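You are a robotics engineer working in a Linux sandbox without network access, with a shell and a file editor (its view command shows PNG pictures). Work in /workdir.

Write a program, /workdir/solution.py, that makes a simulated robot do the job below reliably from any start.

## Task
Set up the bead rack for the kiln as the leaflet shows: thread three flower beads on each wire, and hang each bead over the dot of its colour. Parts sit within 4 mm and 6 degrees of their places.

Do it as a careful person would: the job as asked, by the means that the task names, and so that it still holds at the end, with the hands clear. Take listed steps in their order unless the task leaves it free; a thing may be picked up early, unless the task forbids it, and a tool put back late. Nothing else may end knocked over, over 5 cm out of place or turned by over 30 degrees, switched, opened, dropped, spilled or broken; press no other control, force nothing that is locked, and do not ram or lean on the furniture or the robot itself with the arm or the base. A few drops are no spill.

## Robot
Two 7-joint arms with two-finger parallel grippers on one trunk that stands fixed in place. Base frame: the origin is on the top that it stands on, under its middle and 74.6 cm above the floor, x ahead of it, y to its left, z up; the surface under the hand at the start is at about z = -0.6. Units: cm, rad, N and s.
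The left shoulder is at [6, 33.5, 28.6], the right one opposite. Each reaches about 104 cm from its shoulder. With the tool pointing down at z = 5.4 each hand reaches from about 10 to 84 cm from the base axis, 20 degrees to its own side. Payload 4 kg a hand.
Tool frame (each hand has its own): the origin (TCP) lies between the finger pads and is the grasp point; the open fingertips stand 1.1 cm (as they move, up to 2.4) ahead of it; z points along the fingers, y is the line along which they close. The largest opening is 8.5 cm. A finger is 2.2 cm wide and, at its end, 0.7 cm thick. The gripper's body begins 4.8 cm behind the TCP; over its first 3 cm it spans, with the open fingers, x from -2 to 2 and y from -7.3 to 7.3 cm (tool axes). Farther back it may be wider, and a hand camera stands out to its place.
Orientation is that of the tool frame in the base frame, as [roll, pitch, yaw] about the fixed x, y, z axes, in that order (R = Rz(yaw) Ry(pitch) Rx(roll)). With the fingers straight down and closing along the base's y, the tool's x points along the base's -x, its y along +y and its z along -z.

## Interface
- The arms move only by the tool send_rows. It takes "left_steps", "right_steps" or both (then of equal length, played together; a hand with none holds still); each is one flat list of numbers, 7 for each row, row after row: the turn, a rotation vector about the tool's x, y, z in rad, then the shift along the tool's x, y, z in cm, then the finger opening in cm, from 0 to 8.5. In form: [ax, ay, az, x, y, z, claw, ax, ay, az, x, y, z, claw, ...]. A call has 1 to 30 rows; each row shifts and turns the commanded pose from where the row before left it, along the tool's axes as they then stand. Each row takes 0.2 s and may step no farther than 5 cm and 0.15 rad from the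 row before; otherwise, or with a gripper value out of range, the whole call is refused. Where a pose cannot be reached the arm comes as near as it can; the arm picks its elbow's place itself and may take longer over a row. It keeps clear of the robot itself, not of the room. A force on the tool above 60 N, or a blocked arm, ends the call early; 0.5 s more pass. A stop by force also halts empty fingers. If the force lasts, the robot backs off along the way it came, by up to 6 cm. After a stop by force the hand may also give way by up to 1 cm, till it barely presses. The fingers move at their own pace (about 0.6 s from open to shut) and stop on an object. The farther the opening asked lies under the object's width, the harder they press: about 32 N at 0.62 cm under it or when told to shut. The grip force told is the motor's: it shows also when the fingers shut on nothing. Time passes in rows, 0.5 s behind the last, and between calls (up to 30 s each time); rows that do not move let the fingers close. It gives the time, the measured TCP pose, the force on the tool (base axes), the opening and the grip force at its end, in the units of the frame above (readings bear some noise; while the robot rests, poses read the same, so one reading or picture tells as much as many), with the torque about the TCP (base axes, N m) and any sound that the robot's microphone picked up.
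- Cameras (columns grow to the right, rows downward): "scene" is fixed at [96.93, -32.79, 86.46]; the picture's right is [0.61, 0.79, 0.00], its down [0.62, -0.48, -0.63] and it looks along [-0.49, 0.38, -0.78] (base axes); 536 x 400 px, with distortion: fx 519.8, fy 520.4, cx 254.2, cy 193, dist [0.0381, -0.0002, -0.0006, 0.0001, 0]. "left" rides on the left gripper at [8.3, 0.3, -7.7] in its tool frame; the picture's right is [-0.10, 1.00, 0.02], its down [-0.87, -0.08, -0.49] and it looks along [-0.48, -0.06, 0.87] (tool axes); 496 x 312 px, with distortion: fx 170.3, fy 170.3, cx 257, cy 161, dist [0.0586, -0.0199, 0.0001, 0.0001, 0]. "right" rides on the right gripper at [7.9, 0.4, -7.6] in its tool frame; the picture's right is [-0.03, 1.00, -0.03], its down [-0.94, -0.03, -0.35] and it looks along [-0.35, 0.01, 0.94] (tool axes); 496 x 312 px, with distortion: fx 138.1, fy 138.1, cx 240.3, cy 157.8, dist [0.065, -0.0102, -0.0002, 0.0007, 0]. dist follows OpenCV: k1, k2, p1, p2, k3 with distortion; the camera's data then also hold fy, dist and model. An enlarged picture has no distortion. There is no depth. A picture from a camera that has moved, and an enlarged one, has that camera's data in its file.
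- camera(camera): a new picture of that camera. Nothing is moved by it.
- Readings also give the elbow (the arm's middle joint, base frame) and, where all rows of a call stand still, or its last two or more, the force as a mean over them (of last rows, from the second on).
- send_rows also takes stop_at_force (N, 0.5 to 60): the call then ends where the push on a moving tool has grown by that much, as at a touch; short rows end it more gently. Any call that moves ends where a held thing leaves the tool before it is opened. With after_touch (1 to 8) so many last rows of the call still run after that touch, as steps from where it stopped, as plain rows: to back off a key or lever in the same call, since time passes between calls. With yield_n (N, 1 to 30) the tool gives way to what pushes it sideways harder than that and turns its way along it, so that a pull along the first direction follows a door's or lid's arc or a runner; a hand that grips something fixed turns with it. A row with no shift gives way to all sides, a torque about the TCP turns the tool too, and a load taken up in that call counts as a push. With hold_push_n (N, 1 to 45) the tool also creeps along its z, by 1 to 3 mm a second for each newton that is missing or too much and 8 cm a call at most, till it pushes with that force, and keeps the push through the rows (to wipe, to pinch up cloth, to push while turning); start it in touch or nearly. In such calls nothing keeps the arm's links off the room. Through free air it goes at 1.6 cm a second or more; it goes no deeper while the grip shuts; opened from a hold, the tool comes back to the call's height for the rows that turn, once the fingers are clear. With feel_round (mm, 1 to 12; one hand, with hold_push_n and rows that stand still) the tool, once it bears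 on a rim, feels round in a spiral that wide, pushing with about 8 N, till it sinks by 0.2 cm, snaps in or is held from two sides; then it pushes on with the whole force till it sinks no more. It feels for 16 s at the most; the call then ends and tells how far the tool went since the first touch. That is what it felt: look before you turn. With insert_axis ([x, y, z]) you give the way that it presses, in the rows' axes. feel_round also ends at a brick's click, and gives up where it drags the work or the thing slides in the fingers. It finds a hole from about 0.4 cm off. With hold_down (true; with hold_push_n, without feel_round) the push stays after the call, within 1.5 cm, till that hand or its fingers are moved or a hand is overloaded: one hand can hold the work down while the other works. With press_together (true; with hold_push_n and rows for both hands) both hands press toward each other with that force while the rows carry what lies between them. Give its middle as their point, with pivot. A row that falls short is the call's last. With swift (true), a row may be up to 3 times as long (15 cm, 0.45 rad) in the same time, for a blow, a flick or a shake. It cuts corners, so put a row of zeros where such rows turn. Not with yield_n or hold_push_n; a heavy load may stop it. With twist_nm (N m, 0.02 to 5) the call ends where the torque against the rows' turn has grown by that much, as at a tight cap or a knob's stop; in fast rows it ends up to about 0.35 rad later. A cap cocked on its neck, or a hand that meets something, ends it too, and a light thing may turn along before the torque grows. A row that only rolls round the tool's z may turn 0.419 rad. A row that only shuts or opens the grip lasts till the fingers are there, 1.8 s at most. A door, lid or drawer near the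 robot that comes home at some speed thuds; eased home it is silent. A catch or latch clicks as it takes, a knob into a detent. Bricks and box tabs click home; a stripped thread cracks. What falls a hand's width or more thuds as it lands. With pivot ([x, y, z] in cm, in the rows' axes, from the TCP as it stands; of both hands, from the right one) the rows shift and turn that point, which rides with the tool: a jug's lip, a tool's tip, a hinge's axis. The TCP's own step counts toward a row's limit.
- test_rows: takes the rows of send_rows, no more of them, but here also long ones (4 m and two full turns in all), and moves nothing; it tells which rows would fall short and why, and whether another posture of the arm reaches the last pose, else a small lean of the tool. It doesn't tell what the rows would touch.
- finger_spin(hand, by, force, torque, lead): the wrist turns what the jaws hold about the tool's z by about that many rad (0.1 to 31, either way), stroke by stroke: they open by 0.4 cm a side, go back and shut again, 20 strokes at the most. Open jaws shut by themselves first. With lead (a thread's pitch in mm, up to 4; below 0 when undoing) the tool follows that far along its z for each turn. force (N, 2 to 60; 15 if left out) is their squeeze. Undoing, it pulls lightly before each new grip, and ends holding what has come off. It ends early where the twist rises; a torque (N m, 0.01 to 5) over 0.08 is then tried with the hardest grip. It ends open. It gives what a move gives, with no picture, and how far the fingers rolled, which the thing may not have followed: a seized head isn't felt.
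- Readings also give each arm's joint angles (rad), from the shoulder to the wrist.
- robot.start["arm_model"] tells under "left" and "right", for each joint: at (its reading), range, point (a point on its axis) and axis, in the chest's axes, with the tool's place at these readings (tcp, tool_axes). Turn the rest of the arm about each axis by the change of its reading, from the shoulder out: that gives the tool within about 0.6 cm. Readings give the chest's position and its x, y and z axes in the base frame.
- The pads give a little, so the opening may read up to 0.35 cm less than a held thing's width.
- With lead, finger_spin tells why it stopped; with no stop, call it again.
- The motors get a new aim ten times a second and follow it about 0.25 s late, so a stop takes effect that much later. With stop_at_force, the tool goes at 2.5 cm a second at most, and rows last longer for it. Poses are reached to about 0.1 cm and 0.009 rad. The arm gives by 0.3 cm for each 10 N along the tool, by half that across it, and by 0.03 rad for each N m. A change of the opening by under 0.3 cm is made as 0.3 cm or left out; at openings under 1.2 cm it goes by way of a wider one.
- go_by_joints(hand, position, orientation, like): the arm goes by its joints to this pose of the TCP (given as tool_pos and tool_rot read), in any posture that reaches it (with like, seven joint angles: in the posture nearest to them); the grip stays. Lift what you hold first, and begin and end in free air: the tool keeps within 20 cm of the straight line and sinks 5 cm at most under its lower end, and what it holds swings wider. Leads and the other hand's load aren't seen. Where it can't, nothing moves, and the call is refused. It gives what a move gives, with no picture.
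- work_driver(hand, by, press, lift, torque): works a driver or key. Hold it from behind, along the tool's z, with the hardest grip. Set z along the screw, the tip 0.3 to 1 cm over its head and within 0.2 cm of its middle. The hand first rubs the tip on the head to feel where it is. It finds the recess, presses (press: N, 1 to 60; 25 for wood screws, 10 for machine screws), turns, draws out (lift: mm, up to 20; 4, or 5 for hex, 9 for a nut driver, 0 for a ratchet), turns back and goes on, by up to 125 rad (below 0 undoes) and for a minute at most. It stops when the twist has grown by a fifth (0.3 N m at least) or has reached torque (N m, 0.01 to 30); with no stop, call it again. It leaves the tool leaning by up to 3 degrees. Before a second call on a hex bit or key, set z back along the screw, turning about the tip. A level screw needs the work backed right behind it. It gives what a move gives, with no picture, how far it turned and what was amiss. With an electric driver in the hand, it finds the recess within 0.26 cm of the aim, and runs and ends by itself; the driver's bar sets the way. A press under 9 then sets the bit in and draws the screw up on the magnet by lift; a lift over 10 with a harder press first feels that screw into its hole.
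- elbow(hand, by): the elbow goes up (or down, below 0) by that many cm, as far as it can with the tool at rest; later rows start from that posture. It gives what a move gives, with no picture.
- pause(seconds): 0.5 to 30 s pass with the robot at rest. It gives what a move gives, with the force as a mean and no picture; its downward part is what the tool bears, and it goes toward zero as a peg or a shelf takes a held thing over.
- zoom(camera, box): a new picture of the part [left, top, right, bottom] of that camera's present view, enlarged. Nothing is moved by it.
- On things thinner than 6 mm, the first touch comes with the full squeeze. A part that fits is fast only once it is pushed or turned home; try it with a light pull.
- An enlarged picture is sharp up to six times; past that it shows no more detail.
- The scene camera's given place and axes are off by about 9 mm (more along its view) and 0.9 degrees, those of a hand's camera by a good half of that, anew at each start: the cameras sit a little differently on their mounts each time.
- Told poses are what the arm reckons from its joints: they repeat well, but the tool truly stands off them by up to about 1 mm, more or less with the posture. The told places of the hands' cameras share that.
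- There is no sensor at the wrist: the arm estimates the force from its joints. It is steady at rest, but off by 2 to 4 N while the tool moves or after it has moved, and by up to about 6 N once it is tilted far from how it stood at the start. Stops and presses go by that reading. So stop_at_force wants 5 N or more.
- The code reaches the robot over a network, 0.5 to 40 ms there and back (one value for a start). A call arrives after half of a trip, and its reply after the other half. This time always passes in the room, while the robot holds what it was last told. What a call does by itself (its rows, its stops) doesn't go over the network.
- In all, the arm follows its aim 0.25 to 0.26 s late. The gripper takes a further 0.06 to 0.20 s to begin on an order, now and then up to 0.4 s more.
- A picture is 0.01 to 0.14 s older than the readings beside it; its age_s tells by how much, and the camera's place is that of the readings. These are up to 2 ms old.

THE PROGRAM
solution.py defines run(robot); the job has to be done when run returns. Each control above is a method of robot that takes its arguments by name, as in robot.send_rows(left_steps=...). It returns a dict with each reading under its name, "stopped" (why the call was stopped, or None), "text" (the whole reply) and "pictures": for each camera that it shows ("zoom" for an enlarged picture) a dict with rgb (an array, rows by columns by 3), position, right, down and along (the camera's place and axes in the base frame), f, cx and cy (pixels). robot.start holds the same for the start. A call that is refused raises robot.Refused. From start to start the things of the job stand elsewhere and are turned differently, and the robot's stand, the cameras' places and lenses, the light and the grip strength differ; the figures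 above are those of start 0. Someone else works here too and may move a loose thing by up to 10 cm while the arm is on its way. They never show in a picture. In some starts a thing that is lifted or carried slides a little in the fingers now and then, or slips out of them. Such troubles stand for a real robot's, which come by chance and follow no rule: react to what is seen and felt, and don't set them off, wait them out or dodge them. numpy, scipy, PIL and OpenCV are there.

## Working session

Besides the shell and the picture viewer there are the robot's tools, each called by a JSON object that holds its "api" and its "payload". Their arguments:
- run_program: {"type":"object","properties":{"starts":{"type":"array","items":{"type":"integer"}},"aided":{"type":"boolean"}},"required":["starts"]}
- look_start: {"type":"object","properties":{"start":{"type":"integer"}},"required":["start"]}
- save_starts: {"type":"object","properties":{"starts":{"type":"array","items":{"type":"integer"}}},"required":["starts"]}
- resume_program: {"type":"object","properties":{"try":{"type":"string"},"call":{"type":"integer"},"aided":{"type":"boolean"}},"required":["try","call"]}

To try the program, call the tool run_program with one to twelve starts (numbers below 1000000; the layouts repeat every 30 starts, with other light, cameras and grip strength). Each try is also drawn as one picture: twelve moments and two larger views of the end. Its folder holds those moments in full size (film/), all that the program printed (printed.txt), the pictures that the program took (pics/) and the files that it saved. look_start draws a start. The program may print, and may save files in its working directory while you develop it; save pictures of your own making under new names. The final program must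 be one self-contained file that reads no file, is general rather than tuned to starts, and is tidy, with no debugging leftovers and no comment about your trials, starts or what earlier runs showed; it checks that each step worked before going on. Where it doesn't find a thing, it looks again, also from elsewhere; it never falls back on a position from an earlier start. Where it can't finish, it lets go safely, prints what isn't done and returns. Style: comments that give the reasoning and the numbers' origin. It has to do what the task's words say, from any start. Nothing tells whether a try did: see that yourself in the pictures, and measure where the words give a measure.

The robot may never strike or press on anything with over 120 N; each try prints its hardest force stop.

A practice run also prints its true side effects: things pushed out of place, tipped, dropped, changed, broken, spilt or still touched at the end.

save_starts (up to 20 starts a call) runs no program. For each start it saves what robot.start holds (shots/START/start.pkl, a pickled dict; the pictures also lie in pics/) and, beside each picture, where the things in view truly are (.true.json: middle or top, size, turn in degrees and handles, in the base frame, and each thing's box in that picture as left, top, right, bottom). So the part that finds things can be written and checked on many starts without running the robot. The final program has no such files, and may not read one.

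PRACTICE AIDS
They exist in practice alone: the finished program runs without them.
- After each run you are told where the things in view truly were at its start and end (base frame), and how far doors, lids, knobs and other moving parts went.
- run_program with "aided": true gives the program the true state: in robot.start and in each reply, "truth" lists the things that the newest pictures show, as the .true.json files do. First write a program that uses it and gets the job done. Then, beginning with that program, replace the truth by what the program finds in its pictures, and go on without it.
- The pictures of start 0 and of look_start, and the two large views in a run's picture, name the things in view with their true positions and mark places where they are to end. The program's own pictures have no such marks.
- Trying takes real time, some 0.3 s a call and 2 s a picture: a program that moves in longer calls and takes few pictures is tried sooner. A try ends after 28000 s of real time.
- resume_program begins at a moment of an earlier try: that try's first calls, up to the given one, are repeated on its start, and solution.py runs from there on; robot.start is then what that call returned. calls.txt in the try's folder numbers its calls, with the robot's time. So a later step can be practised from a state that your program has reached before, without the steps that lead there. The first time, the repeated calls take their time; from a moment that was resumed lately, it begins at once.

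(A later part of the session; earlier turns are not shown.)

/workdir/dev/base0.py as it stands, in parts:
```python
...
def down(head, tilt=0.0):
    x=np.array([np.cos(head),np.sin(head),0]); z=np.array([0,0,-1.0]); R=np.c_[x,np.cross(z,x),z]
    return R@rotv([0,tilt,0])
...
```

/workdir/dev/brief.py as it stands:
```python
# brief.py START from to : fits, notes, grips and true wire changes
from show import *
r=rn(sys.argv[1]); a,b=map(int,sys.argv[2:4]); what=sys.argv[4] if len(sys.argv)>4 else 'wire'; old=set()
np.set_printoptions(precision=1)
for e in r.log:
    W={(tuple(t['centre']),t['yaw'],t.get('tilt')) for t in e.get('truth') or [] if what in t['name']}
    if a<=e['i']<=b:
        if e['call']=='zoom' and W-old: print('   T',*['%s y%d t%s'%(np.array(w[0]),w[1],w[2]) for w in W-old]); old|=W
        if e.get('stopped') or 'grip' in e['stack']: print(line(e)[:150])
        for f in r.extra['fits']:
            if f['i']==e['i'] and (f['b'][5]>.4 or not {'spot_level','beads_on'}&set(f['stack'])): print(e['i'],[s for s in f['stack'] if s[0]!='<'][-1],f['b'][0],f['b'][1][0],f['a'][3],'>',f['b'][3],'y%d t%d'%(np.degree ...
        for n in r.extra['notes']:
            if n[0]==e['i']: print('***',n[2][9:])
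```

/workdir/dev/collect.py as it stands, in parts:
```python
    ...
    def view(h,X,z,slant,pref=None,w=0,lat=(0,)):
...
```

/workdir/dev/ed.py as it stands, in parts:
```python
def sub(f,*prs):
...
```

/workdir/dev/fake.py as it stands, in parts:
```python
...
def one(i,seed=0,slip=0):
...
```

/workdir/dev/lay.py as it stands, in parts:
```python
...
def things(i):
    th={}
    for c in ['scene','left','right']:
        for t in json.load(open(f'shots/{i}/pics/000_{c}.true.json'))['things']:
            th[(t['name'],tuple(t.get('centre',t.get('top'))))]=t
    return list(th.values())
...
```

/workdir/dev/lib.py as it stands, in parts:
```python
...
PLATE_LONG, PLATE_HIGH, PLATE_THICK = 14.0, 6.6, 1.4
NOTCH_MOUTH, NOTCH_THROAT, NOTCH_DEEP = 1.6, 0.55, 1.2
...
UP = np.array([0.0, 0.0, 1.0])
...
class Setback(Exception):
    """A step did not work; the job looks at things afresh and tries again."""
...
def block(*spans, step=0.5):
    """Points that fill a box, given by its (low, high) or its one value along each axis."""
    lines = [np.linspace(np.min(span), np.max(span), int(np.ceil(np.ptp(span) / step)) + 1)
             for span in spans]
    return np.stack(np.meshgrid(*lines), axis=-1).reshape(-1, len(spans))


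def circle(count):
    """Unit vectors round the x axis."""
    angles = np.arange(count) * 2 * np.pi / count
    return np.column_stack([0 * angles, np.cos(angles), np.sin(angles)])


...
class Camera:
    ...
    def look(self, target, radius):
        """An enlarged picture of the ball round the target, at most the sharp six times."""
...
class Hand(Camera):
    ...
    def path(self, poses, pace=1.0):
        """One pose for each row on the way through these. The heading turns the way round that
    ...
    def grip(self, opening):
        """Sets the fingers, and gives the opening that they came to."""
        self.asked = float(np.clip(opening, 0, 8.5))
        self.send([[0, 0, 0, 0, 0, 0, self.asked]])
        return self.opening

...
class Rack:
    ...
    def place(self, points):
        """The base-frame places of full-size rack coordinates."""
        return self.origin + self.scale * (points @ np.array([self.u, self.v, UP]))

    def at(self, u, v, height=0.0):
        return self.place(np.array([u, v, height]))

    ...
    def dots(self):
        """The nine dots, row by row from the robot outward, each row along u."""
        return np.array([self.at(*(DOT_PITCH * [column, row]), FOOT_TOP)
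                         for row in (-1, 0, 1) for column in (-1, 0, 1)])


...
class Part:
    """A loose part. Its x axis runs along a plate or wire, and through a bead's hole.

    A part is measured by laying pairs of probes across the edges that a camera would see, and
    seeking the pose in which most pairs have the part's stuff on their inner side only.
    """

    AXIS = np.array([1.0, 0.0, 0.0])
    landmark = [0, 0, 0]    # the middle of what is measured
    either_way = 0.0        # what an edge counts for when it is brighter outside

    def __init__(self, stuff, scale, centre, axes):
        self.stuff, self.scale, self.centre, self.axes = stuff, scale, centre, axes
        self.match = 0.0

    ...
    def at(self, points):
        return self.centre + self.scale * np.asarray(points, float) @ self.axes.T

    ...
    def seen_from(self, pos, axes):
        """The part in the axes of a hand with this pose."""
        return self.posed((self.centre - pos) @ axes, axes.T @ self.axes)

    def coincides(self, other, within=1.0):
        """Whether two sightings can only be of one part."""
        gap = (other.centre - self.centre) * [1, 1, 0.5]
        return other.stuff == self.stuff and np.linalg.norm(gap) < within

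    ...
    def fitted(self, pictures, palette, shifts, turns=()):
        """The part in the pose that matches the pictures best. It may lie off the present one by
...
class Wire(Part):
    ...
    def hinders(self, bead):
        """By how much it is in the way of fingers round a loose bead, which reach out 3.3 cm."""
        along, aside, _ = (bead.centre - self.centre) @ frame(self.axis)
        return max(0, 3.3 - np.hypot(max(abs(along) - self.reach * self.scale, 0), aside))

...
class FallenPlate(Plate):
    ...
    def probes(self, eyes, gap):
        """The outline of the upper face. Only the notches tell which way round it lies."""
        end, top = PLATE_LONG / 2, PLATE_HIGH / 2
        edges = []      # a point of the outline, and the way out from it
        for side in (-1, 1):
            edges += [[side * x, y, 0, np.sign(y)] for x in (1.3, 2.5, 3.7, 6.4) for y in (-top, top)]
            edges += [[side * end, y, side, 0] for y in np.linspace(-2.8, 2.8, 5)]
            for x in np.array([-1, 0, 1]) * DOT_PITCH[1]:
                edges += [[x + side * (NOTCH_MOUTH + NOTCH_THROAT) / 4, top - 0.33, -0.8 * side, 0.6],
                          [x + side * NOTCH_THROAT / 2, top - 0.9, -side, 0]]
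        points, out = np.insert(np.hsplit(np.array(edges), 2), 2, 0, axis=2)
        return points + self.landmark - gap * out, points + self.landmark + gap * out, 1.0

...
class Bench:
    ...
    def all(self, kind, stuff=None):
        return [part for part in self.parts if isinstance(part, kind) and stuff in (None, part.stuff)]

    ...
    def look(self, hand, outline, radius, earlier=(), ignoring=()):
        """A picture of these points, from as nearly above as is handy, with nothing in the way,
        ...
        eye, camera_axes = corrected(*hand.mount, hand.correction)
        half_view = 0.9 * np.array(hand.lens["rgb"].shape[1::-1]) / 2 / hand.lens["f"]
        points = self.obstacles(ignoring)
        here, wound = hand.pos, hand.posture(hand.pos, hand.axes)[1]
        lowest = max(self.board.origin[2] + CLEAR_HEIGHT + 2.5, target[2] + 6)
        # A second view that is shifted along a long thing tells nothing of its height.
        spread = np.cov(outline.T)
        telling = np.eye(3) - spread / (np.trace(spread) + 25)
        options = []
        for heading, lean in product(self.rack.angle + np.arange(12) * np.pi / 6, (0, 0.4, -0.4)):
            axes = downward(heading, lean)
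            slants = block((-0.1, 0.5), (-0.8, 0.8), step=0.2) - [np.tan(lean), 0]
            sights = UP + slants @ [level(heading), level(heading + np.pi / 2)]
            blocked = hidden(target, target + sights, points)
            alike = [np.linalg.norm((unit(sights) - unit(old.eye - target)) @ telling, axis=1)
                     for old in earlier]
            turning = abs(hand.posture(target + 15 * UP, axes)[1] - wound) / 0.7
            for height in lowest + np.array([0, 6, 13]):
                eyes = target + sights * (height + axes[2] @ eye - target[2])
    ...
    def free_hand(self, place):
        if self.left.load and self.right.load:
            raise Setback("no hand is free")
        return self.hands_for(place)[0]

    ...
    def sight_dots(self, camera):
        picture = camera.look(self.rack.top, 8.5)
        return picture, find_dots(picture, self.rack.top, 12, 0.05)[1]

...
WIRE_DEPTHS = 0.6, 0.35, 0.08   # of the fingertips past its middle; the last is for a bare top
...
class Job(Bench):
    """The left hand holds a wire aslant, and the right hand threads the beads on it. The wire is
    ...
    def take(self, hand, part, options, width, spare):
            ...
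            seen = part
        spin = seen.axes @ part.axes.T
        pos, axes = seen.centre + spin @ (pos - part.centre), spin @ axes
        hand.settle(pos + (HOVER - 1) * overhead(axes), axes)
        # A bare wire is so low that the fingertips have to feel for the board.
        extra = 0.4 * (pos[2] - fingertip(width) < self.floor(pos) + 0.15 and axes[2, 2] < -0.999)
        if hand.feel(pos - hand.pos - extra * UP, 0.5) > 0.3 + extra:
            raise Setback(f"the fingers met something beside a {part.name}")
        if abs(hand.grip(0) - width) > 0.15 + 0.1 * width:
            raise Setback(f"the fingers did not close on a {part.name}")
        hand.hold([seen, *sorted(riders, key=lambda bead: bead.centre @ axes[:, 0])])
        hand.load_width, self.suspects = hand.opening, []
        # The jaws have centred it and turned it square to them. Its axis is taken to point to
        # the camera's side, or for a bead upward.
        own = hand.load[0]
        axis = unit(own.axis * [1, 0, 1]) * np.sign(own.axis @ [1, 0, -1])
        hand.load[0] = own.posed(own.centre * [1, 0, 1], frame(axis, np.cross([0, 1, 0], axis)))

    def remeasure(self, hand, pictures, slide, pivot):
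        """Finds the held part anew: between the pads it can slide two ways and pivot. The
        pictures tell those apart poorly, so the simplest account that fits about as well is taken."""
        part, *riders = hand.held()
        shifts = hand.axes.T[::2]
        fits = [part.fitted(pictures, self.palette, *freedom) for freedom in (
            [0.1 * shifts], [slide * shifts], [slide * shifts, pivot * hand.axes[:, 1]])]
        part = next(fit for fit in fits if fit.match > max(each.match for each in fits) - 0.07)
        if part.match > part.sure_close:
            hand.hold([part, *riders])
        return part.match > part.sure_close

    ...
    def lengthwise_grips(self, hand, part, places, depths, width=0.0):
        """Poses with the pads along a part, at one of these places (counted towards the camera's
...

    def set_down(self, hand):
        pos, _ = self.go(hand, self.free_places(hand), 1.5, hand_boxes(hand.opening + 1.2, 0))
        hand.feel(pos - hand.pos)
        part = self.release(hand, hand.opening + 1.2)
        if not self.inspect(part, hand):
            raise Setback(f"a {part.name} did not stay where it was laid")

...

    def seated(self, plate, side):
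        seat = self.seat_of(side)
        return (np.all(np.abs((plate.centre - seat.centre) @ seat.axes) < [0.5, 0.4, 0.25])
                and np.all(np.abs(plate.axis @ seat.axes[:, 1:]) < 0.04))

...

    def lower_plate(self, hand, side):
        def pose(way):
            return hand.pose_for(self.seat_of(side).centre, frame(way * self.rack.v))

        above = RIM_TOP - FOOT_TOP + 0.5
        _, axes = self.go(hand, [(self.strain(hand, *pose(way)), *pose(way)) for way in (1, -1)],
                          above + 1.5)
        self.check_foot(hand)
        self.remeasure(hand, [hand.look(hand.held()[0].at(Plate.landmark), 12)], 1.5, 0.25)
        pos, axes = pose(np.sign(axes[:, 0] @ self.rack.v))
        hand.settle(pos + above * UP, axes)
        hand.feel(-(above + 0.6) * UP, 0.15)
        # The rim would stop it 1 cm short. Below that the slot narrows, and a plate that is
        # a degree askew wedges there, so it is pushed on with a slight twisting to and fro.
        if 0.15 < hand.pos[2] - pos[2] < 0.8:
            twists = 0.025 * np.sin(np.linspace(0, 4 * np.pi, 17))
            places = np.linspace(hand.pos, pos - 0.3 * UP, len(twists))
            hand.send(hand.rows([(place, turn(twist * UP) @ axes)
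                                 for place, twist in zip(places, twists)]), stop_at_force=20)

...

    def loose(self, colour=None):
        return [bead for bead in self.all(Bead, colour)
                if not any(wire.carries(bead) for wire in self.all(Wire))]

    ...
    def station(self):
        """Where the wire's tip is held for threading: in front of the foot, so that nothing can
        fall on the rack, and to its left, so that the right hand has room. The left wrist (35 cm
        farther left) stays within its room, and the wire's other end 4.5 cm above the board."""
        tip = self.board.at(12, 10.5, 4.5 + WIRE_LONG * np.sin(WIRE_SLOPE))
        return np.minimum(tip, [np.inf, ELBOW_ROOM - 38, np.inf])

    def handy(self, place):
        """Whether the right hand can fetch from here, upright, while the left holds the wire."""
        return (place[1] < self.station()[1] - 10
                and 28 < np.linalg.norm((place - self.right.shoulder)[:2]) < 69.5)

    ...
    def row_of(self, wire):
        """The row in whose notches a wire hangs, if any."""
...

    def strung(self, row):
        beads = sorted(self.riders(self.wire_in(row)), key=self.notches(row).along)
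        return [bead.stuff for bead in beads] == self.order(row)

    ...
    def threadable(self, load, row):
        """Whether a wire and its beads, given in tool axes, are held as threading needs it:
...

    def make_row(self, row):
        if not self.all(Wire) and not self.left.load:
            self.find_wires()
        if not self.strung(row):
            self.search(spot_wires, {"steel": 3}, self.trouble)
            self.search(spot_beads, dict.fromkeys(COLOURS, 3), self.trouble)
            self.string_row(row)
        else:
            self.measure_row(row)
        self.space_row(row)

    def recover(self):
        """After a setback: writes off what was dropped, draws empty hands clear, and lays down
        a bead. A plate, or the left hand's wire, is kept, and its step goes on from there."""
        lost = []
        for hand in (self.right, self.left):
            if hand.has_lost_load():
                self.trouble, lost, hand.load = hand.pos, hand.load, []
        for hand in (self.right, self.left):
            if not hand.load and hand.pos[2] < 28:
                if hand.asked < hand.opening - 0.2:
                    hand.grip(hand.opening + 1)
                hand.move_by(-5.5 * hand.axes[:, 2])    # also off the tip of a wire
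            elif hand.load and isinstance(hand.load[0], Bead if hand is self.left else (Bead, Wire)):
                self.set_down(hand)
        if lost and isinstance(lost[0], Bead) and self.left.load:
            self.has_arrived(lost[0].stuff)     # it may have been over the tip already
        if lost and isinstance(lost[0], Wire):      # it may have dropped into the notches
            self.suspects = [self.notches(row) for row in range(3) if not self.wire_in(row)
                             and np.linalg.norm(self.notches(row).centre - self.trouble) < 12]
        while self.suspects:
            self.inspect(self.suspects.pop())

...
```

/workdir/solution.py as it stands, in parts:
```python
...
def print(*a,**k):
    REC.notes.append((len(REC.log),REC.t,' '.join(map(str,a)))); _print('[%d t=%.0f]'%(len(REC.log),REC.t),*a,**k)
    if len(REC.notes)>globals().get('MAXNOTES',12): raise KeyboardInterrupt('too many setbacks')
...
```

```bash
cd /workdir/dev && python3 brief.py 105 225 330 wire 2>&1 | cut -c1-220 | head -50
```

```text
   T [24.4  5.2  2.2] y-51 t15 [27.3  7.5  2.2] y-51 t15 [28.1  7.8  3.1] y-50 t15
228 spot_level Wire s [24.3  5.2  2.1] > [24.3  5.3  2.1] y128 t0 m0.74 [225, 226, 227, 228]
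228 spot_level Wire s [26.8  8.3  2.1] > [26.8  8.2  2.1] y-51 t0 m0.65 [225, 226, 227, 228]
228 spot_level Wire s [11.   3.5  2.1] > [9.4 3.9 2.1] y-15 t0 m0.53 [225, 226, 227, 228]
238 inspect Wire s [9.4 3.9 2.1] > [8.4 3.9 6.6] y-15 t-33 m0.18 [233, 238]
241 spot_level Wire s [28.6  7.2  2.1] > [28.5  7.3  2.1] y-50 t0 m0.91 
241 spot_level Wire s [24.4  5.3  2.1] > [24.4  5.2  2.1] y128 t0 m0.91 
244 spot_level Wire s [ 37.3 -17.4   2.1] > [ 37.4 -17.5   2.1] y128 t0 m0.70 
244 spot_level Wire s [ 39.6 -14.7   2.1] > [ 39.5 -14.7   2.1] y128 t0 m0.69 
244 spot_level Wire s [ 26.1 -19.9   2.1] > [ 25.2 -19.    2.1] y133 t0 m0.65 
250 inspect Wire s [ 37.4 -17.5   2.1] > [ 39.9 -21.2   0.2] y128 t0 m0.74 [247, 250]
253 inspect Wire s [ 39.9 -21.2   0.2] > [ 40.2 -21.7  -0. ] y128 t0 m0.74 [247, 250, 253]
258 take Wire s [27.3  7.5  2.1] > [27.3  7.5  2.1] y-51 t0 m0.91 
261 256.7 l take_wire>take>grip>_inj n1 [25.4  9.9  3.9] o0.35 F[-0. -2.  1.]
*** a part slipped out of the left hand.
   T [27.7  6.9  2.2] y-51 t75 [29.3  7.7  3.1] y-54 t15
269 spot_level Wire s [27.7  6.9  2.1] > [27.7  7.   2.1] y128 t0 m0.74 [266, 267, 268, 269]
269 spot_level Wire s [24.4  5.3  2.1] > [24.4  5.3  2.1] y128 t0 m0.73 [266, 267, 268, 269]
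277 inspect Wire s [27.7  7.   2.1] > [27.7  6.9  2.2] y128 t0 m0.98 [274, 277]
282 take Wire s [27.7  6.9  2.2] > [27.7  6.8  2.2] y128 t0 m0.91 
284 283.1 l take_wire>take>feel>_inj n5 [25.9  9.2  5.1] o1.47 F[ 1. -1.  3.] STOP stopped in row 5 (left hand): 
*** the fingers met something beside a wire.
   T [29.4  7.8  3.1] y-54 t15
295 inspect Wire s [27.7  6.9  2.2] > [27.7  6.9  2.1] y128 t0 m0.98 [292, 295]
300 take Wire s [27.7  6.9  2.1] > [27.7  6.9  2.1] y128 t0 m0.90 
302 305.2 l take_wire>take>feel>_inj n6 [25.8  9.3  5.1] o1.47 F[ 2. -2.  2.] STOP stopped in row 6 (left hand): 
*** the fingers met something beside a wire.
   T [29.3  7.7  3.1] y-54 t45
311 inspect Wire s [27.7  6.9  2.1] > [27.6  6.9  2.1] y128 t0 m0.98 [308, 311]
316 take Wire s [27.6  6.9  2.1] > [27.7  6.8  2.1] y128 t0 m0.91 
318 324.0 l take_wire>take>feel>_inj n5 [25.8  9.3  5.1] o1.47 F[1. 0. 1.] STOP stopped in row 4 (left hand): 
*** the fingers met something beside a wire.
327 inspect Wire s [27.6  6.9  2.1] > [27.6  6.9  2.1] y128 t0 m0.98 [324, 327]
```

```bash
cd /workdir; cat dev/build.py; python3 dev/build.py && head -30 solution.py && awk 'length>100{print FILENAME":"FNR": "length": "$0}' src/*.py; python3 -m pyflakes solution.py; python3 - <<'E'
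import ast,re,collections
s=open('/workdir/solution.py').read()
t=ast.parse(s)
names=set()
for n in ast.walk(t):
    if isinstance(n,(ast.FunctionDef,ast.ClassDef)): names.add(n.name)
    if isinstance(n,ast.Name) and isinstance(n.ctx,ast.Store) and n.id.isupper(): names.add(n.id)
    if isinstance(n,ast.alias): names.add(n.asname or n.name)
    if isinstance(n,ast.Attribute) and isinstance(n.ctx,ast.Store): names.add(n.attr)
use=collections.Counter()
for n in ast.walk(t):
    if isinstance(n,ast.Name) and isinstance(n.ctx,ast.Load): use[n.id]+=1
    if isinstance(n,ast.Attribute) and isinstance(n.ctx,ast.Load): use[n.attr]+=1
print([n for n in names if not use[n]])
for f in ast.walk(t):
    if isinstance(f,ast.FunctionDef):
        st={n.id for n in ast.walk(f) if isinstance(n,ast.Name) and isinstance(n.ctx,ast.Store)}|{a.arg for a in f.args.args}
        ld={n.id for n in ast.walk(f) if isinstance(n,ast.Name) and isinstance(n.ctx,ast.Load)}
        u=st-ld-{'_','self'}
        if u: print(f.name,u)
E
```

```text
import sys,glob
# build.py -> final program ; build.py lib -> dev/lib.py only ; build.py dev [extra.py] -> with recorder
src='\n\n'.join(open(f).read().rstrip()+'\n' for f in sorted(glob.glob('/workdir/src/*.py')))
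open('/workdir/dev/lib.py','w').write(src)
if sys.argv[1:2]==['dev']:
    for f in sys.argv[2:]: src+='\n\n'+open(f).read()
    src+='\n\n'+open('/workdir/dev/rec.py').read()
if sys.argv[1:2]!=['lib']: open('/workdir/solution.py','w').write(src)
from contextlib import suppress
from heapq import heapify, heappop, heappush
from itertools import islice, product

import cv2
import numpy as np
from scipy.linalg import block_diag
from scipy.ndimage import shift
from scipy.optimize import least_squares
from scipy.spatial import KDTree
from scipy.spatial.transform import Rotation

# --- The kit, in cm at full size. All its parts share one scale (0.92 to 1), which is read off
# --- the spacing of the dots. Sizes are measured in rectified close-ups. Rack axes: u runs along
# --- the wires to the robot's left, v away from the robot, heights count from the board's top.
DOT_PITCH = np.array([4.6, 5.0])
DOT_RADIUS = 0.75
FOOT_HALF = np.array([10.5, 8.5])
FOOT_TOP = 1.6
RIM_HALF, RIM_TOP = np.array([1.4, 7.7]), 2.6       # the rims round the two slots
SLOT_U = 8.0
BOARD_MIDDLE = np.array([0.0, 2.5])
BOARD_HALF = np.array([42.0, 15.0])
BOARD_THICK = 1.2
PLATE_LONG, PLATE_HIGH, PLATE_THICK = 14.0, 6.6, 1.4
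NOTCH_MOUTH, NOTCH_THROAT, NOTCH_DEEP = 1.6, 0.55, 1.2
WIRE_LONG, WIRE_RADIUS = 20.0, 0.19
WIRE_HUNG = FOOT_TOP + PLATE_HIGH - NOTCH_DEEP + WIRE_RADIUS
REST_MIDDLE = np.array([27.0, -4.0])    # the two notched bars on the board that offer the wires
REST_BAR_U, REST_PITCH, REST_TOP, WIRE_RESTING = 7.2, 4.0, 2.6, 1.75
src/20_foot.py:51: 101:         mix = np.divide(self.TELLING[colour], (self.hues[colour] - self.grey) @ self.TELLING[colour])
src/30_things.py:160: 101:         """The share of it that has its colour. A dot that shows behind the wire fills under half."""
src/30_things.py:311: 102:             edges += [[side * x, y, 0, np.sign(y)] for x in (1.3, 2.5, 3.7, 6.4) for y in (-top, top)]
src/30_things.py:314: 102:                 edges += [[x + side * (NOTCH_MOUTH + NOTCH_THROAT) / 4, top - 0.33, -0.8 * side, 0.6],
src/30_things.py:362: 103:             # It has to stand out all round, but for one neighbour. A strip of bench goes on both ways.
src/40_bench.py:14: 102:         return [part for part in self.parts if isinstance(part, kind) and stuff in (None, part.stuff)]
src/40_bench.py:40: 102:         # part that is to be picked up. A roof from its top edge keeps the hands from going behind it.
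src/40_bench.py:70: 101:         or None. It tries the direct way, a higher one, and two that turn over the board's middle."""
src/40_bench.py:224: 103:         for spots in (block((-42, 42), (-7, 12), 0, step=21), block((-50, 50), (-14, 18), 0, step=20)):
src/40_bench.py:225: 102:             for spot in sorted(self.board.place(spots), key=lambda spot: np.linalg.norm(spot - near)):
src/40_bench.py:227: 101:                     yield [self.look(self.free_hand(spot), spot + 10 * np.roll(circle(8), 2, 1), 14)]
src/40_bench.py:257: 103:         """A first idea of the foot, good to 2 cm. It is the middle of the work, ahead of the robot."""
src/40_bench.py:296: 101:         sightings[self.scene].append(self.sight_dots(self.scene))       # a hand may have hidden them
src/40_bench.py:312: 101:         hues = [[spots[dot][4:6] for seen in sightings.values() for _, spots in seen if dot in spots]
src/50_job.py:67: 102:         pictures tell those apart poorly, so the simplest account that fits about as well is taken."""
src/50_job.py:96: 101:         side) and the fingertips one of these depths past its landmark. The first of each is best."""
src/50_job.py:119: 101:             cost = 0.15 * np.linalg.norm(spot - self.board.at(-15, 10)) + 20 * (not self.handy(spot))
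src/50_job.py:124: 101:                 pos = np.r_[(spot - axes @ part.centre)[:2], spot[2] + 0.25 - (body @ axes[2]).min()]
src/50_job.py:145: 104:             gaps = [things.query((body + share * way)[:, :2])[0].min() for share in np.arange(1, 9) / 8]
src/50_job.py:211: 102:         """Grips a fallen plate between two notches, if it can with those to the other hand's side."""
src/50_job.py:275: 105:         for heading, roll, lean in product(headings, rolls, (0, 0.15, -0.15, 0.3, -0.3, 0.5, -0.5, 0.7)):
src/50_job.py:323: 101:         wires = [wire for wire in self.all(Wire) if wire.hinders(bead) and self.row_of(wire) is None]
src/50_job.py:385: 106:         grips = [(cost + 15 * (not self.threadable([each.seen_from(*pose) for each in load], row)), *pose)
src/50_job.py:421: 103:             return np.r_[(pos + axes @ point)[:2], self.board.origin[2] + 1.1] - tilted @ point, tilted
src/50_job.py:445: 102:         """Puts the right hand's bead over the tip of the left hand's wire, and lets it slide down."""
src/50_job.py:553: 104:             wire = goal.fitted(pictures[-1:], self.palette, goal.axes.T[:2] * [[3], [0.5]], [0.04 * UP])
src/50_job.py:594: 103:             steps = np.clip(errors, np.maximum(-2 - drift, -gaps[:3]), np.minimum(2 - drift, gaps[1:]))
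src/50_job.py:626: 103:             wire = guess.fitted(pictures, self.palette, guess.axes.T[:2] * [[2.8], [0.6]], [0.04 * UP])
src/50_job.py:653: 101:             elif hand.load and isinstance(hand.load[0], Bead if hand is self.left else (Bead, Wire)):
['run']
spot_plates {'rack'}
spot_wires {'rack'}
credible {'floor'}
settled {'pictures', 'floor', 'palette'}
beads_on {'pictures', 'palette', 'expected'}
settled {'pictures', 'palette'}
probes {'eyes'}
probes {'eyes'}
python3.13: No module named pyflakes
```

```bash
cd /workdir/dev && cp -r ../src /tmp/src_v6 && cat ed.py && cat > /tmp/tidy1.py <<'E'
import sys; sys.path.insert(0,'/workdir/dev')
from ed import sub
sub('10', 'from contextlib import suppress\n', '''"""Sets up the bead rack in the leaflet's order: both plates go in the foot's slots, then the
near, the middle and the far wire are threaded and hung, each bead over the dot of its colour.

The foot's nine dots give the rack's place, its scale and the colours, and they serve to calibrate
the cameras. Every part is found in pictures and measured again just before it is gripped. Every
step is checked by the fingers' opening, by touch or by a picture. A check that fails raises a
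Setback; the parts concerned are then looked for afresh, and the step goes on as things stand.

From the bottom up: Picture, Camera and Hand (the robot), Rack and Palette (the foot), Part and its
kinds (finding and measuring), Bench (what stands where, and ways round it), Job (the work).
Where there is a choice of poses, each gets a cost, roughly in seconds that it is worth to avoid it.
"""
from contextlib import suppress
''')
sub('20', '''        mix = np.divide(self.TELLING[colour], (self.hues[colour] - self.grey) @ self.TELLING[colour])
''', '''        telling = np.array(self.TELLING[colour])
        mix = telling / ((self.hues[colour] - self.grey) @ telling)
''')
sub('30', '''"""The share of it that has its colour. A dot that shows behind the wire fills under half."""''',
 '''"""The share of it that has its colour. A dot seen behind the wire fills under half."""''',
'''            edges += [[side * x, y, 0, np.sign(y)] for x in (1.3, 2.5, 3.7, 6.4) for y in (-top, top)]
''','''            edges += [[side * x, y * top, 0, y] for x in (1.3, 2.5, 3.7, 6.4) for y in (-1, 1)]
''',
'''        end, top = PLATE_LONG / 2, PLATE_HIGH / 2
''','''        end, top, funnel = PLATE_LONG / 2, PLATE_HIGH / 2, (NOTCH_MOUTH + NOTCH_THROAT) / 4
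''',
'''[[x + side * (NOTCH_MOUTH + NOTCH_THROAT) / 4, top - 0.33''','''[[x + side * funnel, top - 0.33''',
'''# It has to stand out all round, but for one neighbour. A strip of bench goes on both ways.''',
'''# It must stand out all round, but for one neighbour; a strip of bench runs both ways.''',
'''    seeking the pose in which most pairs have the part's stuff on their inner side only.
    """
''','''    seeking the pose in which most pairs have the part's stuff on their inner side only. That
    share is its match: 0.8 or more for a part in plain view. Each kind has a level of match that
    look-alikes stay under (sure), and a lower one for where it is expected but is partly hidden
    by the fingers (sure_close). Each kind also gives its reach from its middle, its body as
    points, the outline that a picture of it should show, and how far off a guess can be (doubt).
    """
''')
sub('40', '''        return [part for part in self.parts if isinstance(part, kind) and stuff in (None, part.stuff)]
''','''        return [part for part in self.parts
                if isinstance(part, kind) and stuff in (None, part.stuff)]
''',
'''        # part that is to be picked up. A roof from its top edge keeps the hands from going behind it.
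''','''        # part to be picked up. A roof from its top edge keeps the hands from going behind it.
''',
'''or None. It tries the direct way, a higher one, and two that turn over the board's middle."""''',
'''or None. It tries the direct way, a higher one, and two that turn over the board."""''',
'''        for spots in (block((-42, 42), (-7, 12), 0, step=21), block((-50, 50), (-14, 18), 0, step=20)):
            for spot in sorted(self.board.place(spots), key=lambda spot: np.linalg.norm(spot - near)):
                with suppress(NoWay):
                    yield [self.look(self.free_hand(spot), spot + 10 * np.roll(circle(8), 2, 1), 14)]
''','''        ring = 10 * np.roll(circle(8), 2, axis=1)
        for along, across in (((-42, 42), (-7, 12)), ((-50, 50), (-14, 18))):
            spots = self.board.place(block(along, across, 0, step=21))
            for spot in sorted(spots, key=lambda spot: np.linalg.norm(spot - near)):
                with suppress(NoWay):
                    yield [self.look(self.free_hand(spot), spot + ring, 14)]
''',
'''"""A first idea of the foot, good to 2 cm. It is the middle of the work, ahead of the robot."""''',
'''"""A first idea of the foot, good to 2 cm. It is sought wherever both hands can reach."""''',
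'''self.sight_dots(self.scene))       # a hand may have hidden them''','''self.sight_dots(self.scene))   # now no hand hides any''',
'''        hues = [[spots[dot][4:6] for seen in sightings.values() for _, spots in seen if dot in spots]
                for dot in range(9)]
''','''        views = [spots for seen in sightings.values() for _, spots in seen]
        hues = [[spots[dot][4:6] for spots in views if dot in spots] for dot in range(9)]
        if not all(hues):
            raise Setback("a dot has not been seen")
''')
sub('50', '''        """Finds the held part anew: between the pads it can slide two ways and pivot. The
        pictures tell those apart poorly, so the simplest account that fits about as well is taken."""''',
'''        """Finds the held part anew: between the pads it can slide two ways and pivot. Pictures
        tell those apart poorly, so the simplest account that fits about as well is taken."""''',
'''        side) and the fingertips one of these depths past its landmark. The first of each is best."""''',
'''        side) and the fingertips one of these depths past its landmark. The first are best."""''',
'''            cost = 0.15 * np.linalg.norm(spot - self.board.at(-15, 10)) + 20 * (not self.handy(spot))
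            if isinstance(part, Wire):      # that is for the left hand
                cost = 0.3 * np.linalg.norm(spot - self.station())
''','''            if isinstance(part, Wire):      # that is for the left hand, all else for the right
                cost = 0.3 * np.linalg.norm(spot - self.station())
            else:
                cost = (0.15 * np.linalg.norm(spot - self.board.at(-15, 10))
                        + 20 * (not self.handy(spot)))
''',
'''                pos = np.r_[(spot - axes @ part.centre)[:2], spot[2] + 0.25 - (body @ axes[2]).min()]
''','''                height = spot[2] + 0.25 - (body @ axes[2]).min()
                pos = np.r_[(spot - axes @ part.centre)[:2], height]
''',
'''            gaps = [things.query((body + share * way)[:, :2])[0].min() for share in np.arange(1, 9) / 8]
''','''            gaps = [things.query((body + share * way)[:, :2])[0].min()
                    for share in np.arange(1, 9) / 8]
''',
'''"""Grips a fallen plate between two notches, if it can with those to the other hand's side."""''',
'''"""Grips a fallen plate between two notches, best with those to the other hand's side."""''',
'''        options = []
        for heading, roll, lean in product(headings, rolls, (0, 0.15, -0.15, 0.3, -0.3, 0.5, -0.5, 0.7)):
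''','''        leans, options = (0, 0.15, -0.15, 0.3, -0.3, 0.5, -0.5, 0.7), []
        for heading, roll, lean in product(headings, rolls, leans):
''',
'''        wires = [wire for wire in self.all(Wire) if wire.hinders(bead) and self.row_of(wire) is None]
''','''        wires = [wire for wire in self.all(Wire)
                 if wire.hinders(bead) and self.row_of(wire) is None]
''',
'''        grips = [(cost + 15 * (not self.threadable([each.seen_from(*pose) for each in load], row)), *pose)
                 for cost, *pose in self.lengthwise_grips(self.left, wire, places, WIRE_DEPTHS)]
''','''        grips = []
        for cost, pos, axes in self.lengthwise_grips(self.left, wire, places, WIRE_DEPTHS):
            fit = self.threadable([part.seen_from(pos, axes) for part in load], row)
            grips.append((cost + 15 * (not fit), pos, axes))
''',
'''            return np.r_[(pos + axes @ point)[:2], self.board.origin[2] + 1.1] - tilted @ point, tilted
''','''            low = np.r_[(pos + axes @ point)[:2], self.board.origin[2] + 1.1]
            return low - tilted @ point, tilted
''',
'''"""Puts the right hand's bead over the tip of the left hand's wire, and lets it slide down."""''',
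'''"""Puts the right hand's bead over the tip of the offered wire and lets it slide down."""''',
'''            wire = goal.fitted(pictures[-1:], self.palette, goal.axes.T[:2] * [[3], [0.5]], [0.04 * UP])
''','''            wire = goal.fitted(pictures[-1:], self.palette, *goal.play_in_notches())
''',
'''            steps = np.clip(errors, np.maximum(-2 - drift, -gaps[:3]), np.minimum(2 - drift, gaps[1:]))
''','''            steps = np.clip(errors, np.maximum(-2 - drift, -gaps[:3]),
                            np.minimum(2 - drift, gaps[1:]))
''',
'''            wire = guess.fitted(pictures, self.palette, guess.axes.T[:2] * [[2.8], [0.6]], [0.04 * UP])
''','''            wire = guess.fitted(pictures, self.palette, *guess.play_in_notches())
''',
'''        for hand in (self.right, self.left):
            if not hand.load and hand.pos[2] < 28:
''','''        for hand, unwanted in ((self.right, (Bead, Wire)), (self.left, Bead)):
            if not hand.load and hand.pos[2] < self.left.shoulder[2]:
''',
'''isinstance(hand.load[0], Bead if hand is self.left else (Bead, Wire)):''','''isinstance(hand.load[0], unwanted):''')
sub('30', '''    def coincides(self, other, within=1.0):
        along, *aside''','''    def play_in_notches(self):
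        """It can lie 3 cm off along itself before an end drops out, but hardly aside or askew."""
        return self.axes.T[:2] * [[3], [0.55]], 0.04 * UP

    def coincides(self, other, within=1.0):
        along, *aside''')
E
python3 /tmp/tidy1.py; cd ..; awk 'length>100{print FILENAME":"FNR": "length": "$0}' src/*.py; python3 dev/build.py; python3 - <<'E'
import pickle,numpy as np
s=pickle.load(open('/workdir/shots/0/start.pkl','rb'))
print(np.array(s['arm_model']['left']['point'])[:2], s['chest position'])
E
```

```text
def sub(f,*prs):
    import glob
    f=glob.glob('/workdir/src/'+f+'*')[0]; s=open(f).read()
    for a,b in zip(prs[::2],prs[1::2]):
        if isinstance(a,tuple):
            assert s.count(a[0])==1,(s.count(a[0]),a[0]); i=s.index(a[0]); j=s.index(a[1],i+1) if a[1] else len(s); s=s[:i]+b+s[j:]; continue
        assert s.count(a)==1,(s.count(a),a)
        s=s.replace(a,b)
    open(f,'w').write(s)
[[  6.    33.   -12.83]
 [  5.96  33.54   0.  ]] [-0.0, 0.01, 28.57]
```

```bash
cd /workdir/dev && cat > /tmp/tidy2.py <<'E'
import sys; sys.path.insert(0,'/workdir/dev')
from ed import sub
sub('50', '''            if not hand.load and hand.pos[2] < self.left.shoulder[2]:
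''','''            if not hand.load and hand.pos[2] < hand.shoulder[2]:    # higher up it is clear already
''',
'''    def seated(self, plate, side):
''','''    def seated(self, plate, side):
        """Whether a plate stands as its slot would hold it. On the rim it is 1 cm higher."""
''',
'''    def loose(self, colour=None):
''','''    def loose(self, colour=None):
        """The beads that are on no wire."""
''',
'''    def strung(self, row):
''','''    def strung(self, row):
        """Whether a row's wire hangs with all its beads, in the order of the dots."""
''',
'''    def make_row(self, row):
''','''    def make_row(self, row):
        """Does whatever a row still lacks. For a finished row that is just a check."""
''',
'''    def lower_plate(self, hand, side):
''','''    def lower_plate(self, hand, side):
        """Brings the held plate over its slot, measures both again, and feels it down."""
''',
'''    def set_down(self, hand):
''','''    def set_down(self, hand):
        """Lays the load on the board by touch, and sees that it stays there."""
''',
'''        if abs(hand.grip(0) - width) > 0.15 + 0.1 * width:
''','''        if abs(hand.grip(0) - width) > 0.15 + 0.1 * width:      # pads give, and sizes vary
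''')
E
python3 /tmp/tidy2.py; cd ..; python3 dev/build.py; sed -n 1,200p dev/fake.py | grep -n "def \|print" | head -50; cd dev; time python3 fake.py $(seq 0 29) 2>&1 | cut -c1-200 | tail -45
```

```text
8:np.set_printoptions(precision=2,suppress=True,linewidth=200)
10:def stack():
13:def full(i):
24:    def __init__(s,i,seed=0,slip=0):
50:    def note(s,k): s.warn[k]=s.warn.get(k,0)+1
51:    def ik(s,h,q,pos,axes):
58:    def put(s,h,pos,axes,q):
71:    def reply(s,text='',stopped=None): s.n+=1; return dict(s.R,text=text,stopped=stopped,time=s.t)
72:    def test_rows(s,**kw): return s.send_rows(test=True,**kw)
73:    def send_rows(s,test=False,stop_at_force=None,**kw):
86:            def gap(P):
101:            if V: _print('%.0f'%s.t,n[0],stack(),len(rows),h.pos,'o%.1f'%h.opening,h.joints,text)
103:    def floor(s,c): return Bench.floor(type('B',(),dict(board=s.rack,rack=s.rack)),c)
104:    def drop(s,p):
111:    def drop1(s,p,sg):
118:    def fingers(s,h,ask):
140:    def go_by_joints(s,hand,position,orientation,like):
144:    def elbow(s,hand,by):
148:    def zoom(s,camera,box):
151:def fitted(g,pics,pal,shifts,turns=()):
164:def spotter(cls):
165:    def f(pics,pal,board,rack): return [p.posed(p.centre+[.2,.1,0]) for p in F.P if isinstance(p,cls) and not p.by and F.rack.local(p.centre)[2]<(6 if cls is Plate else 4) and any(q.shows(p.body()).all() for q in pics)]
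167:def calibrate(s):
172:_print=print
173:def say(*a):
177:    if V: _print('***',F.said[-1])
179:lib.print=say; MAXN=3
180:def one(i,seed=0,slip=0):
194:    if len(S)==1: _print(one(*S[0]))
198:            for r in [P.apply_async(one,a) for a in S]: _print(r.get(),flush=True)
0 t=527 cpu=16 near=4.5 OK 
1 t=520 cpu=12 near=3.0 OK 
2 t=604 cpu=14 near=2.8 OK 
3 t=533 cpu=13 near=3.0 OK 
4 t=527 cpu=11 near=3.2 OK 
5 t=572 cpu=11 near=2.7 OK 
6 t=570 cpu=11 near=2.8 OK 
7 t=685 cpu=17 near=2.6 OK 
8 t=524 cpu=11 near=2.1 OK 
9 t=490 cpu=10 near=4.5 OK 
10 t=587 cpu=14 near=4.4 OK 
11 t=527 cpu=11 near=1.4 OK 
12 t=590 cpu=14 near=0.4 OK 
13 t=521 cpu=13 near=3.7 OK 
14 t=569 cpu=12 near=3.3 OK 
15 t=602 cpu=13 near=4.3 OK 
16 t=589 cpu=13 near=1.9 OK 
17 t=549 cpu=11 near=4.3 OK 
18 t=561 cpu=15 near=4.4 OK 
19 t=562 cpu=13 near=2.4 OK 
20 t=495 cpu=11 near=4.3 OK 
21 t=499 cpu=11 near=3.9 OK 
22 t=501 cpu=11 near=0.3 OK 
23 t=520 cpu=12 near=3.5 OK 
24 t=517 cpu=10 near=2.4 OK 
25 t=526 cpu=11 near=3.0 OK 
26 t=510 cpu=11 near=3.5 OK 
27 t=518 cpu=11 near=4.4 OK 
28 t=540 cpu=16 near=4.0 OK 
29 t=509 cpu=11 near=2.6 OK 
real	3m9.236s
user	6m12.820s
sys	0m0.694s
```

```bash
cd /workdir/dev; cat > /tmp/ord.py <<'E'
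import sys; sys.path.insert(0,'/workdir/dev')
import fake, lib
from multiprocessing import Pool
log=[]
oh=lib.Job.hang_wire
def hw(self,row):
    log.append('%d:%d'%(row,len(self.left.load)-1)); return oh(self,row)
lib.Job.hang_wire=hw
def f(i):
    log.clear(); fake.one(i); return i,' '.join(log)
with Pool(2) as P:
    for r in P.imap(f,range(30)): print(r)
E
python3 /tmp/ord.py 2>&1 | grep -v "'0:3 1:3 2:3'"
```

```text
(3, '0:0 0:3 1:3 2:3')
(15, '0:0 0:3 1:3 2:3')
(16, '0:3 1:0 1:3 2:3')
```

```bash
cd /workdir && python3 dev/build.py && cp -r src /tmp/src_v7 && grep -c "" solution.py && grep -n "open(\|pickle\|truth\|_inj" solution.py; md5sum solution.py
```

```text
2115
3cd0b23b8940a79aceb500f518d6815d  solution.py
```

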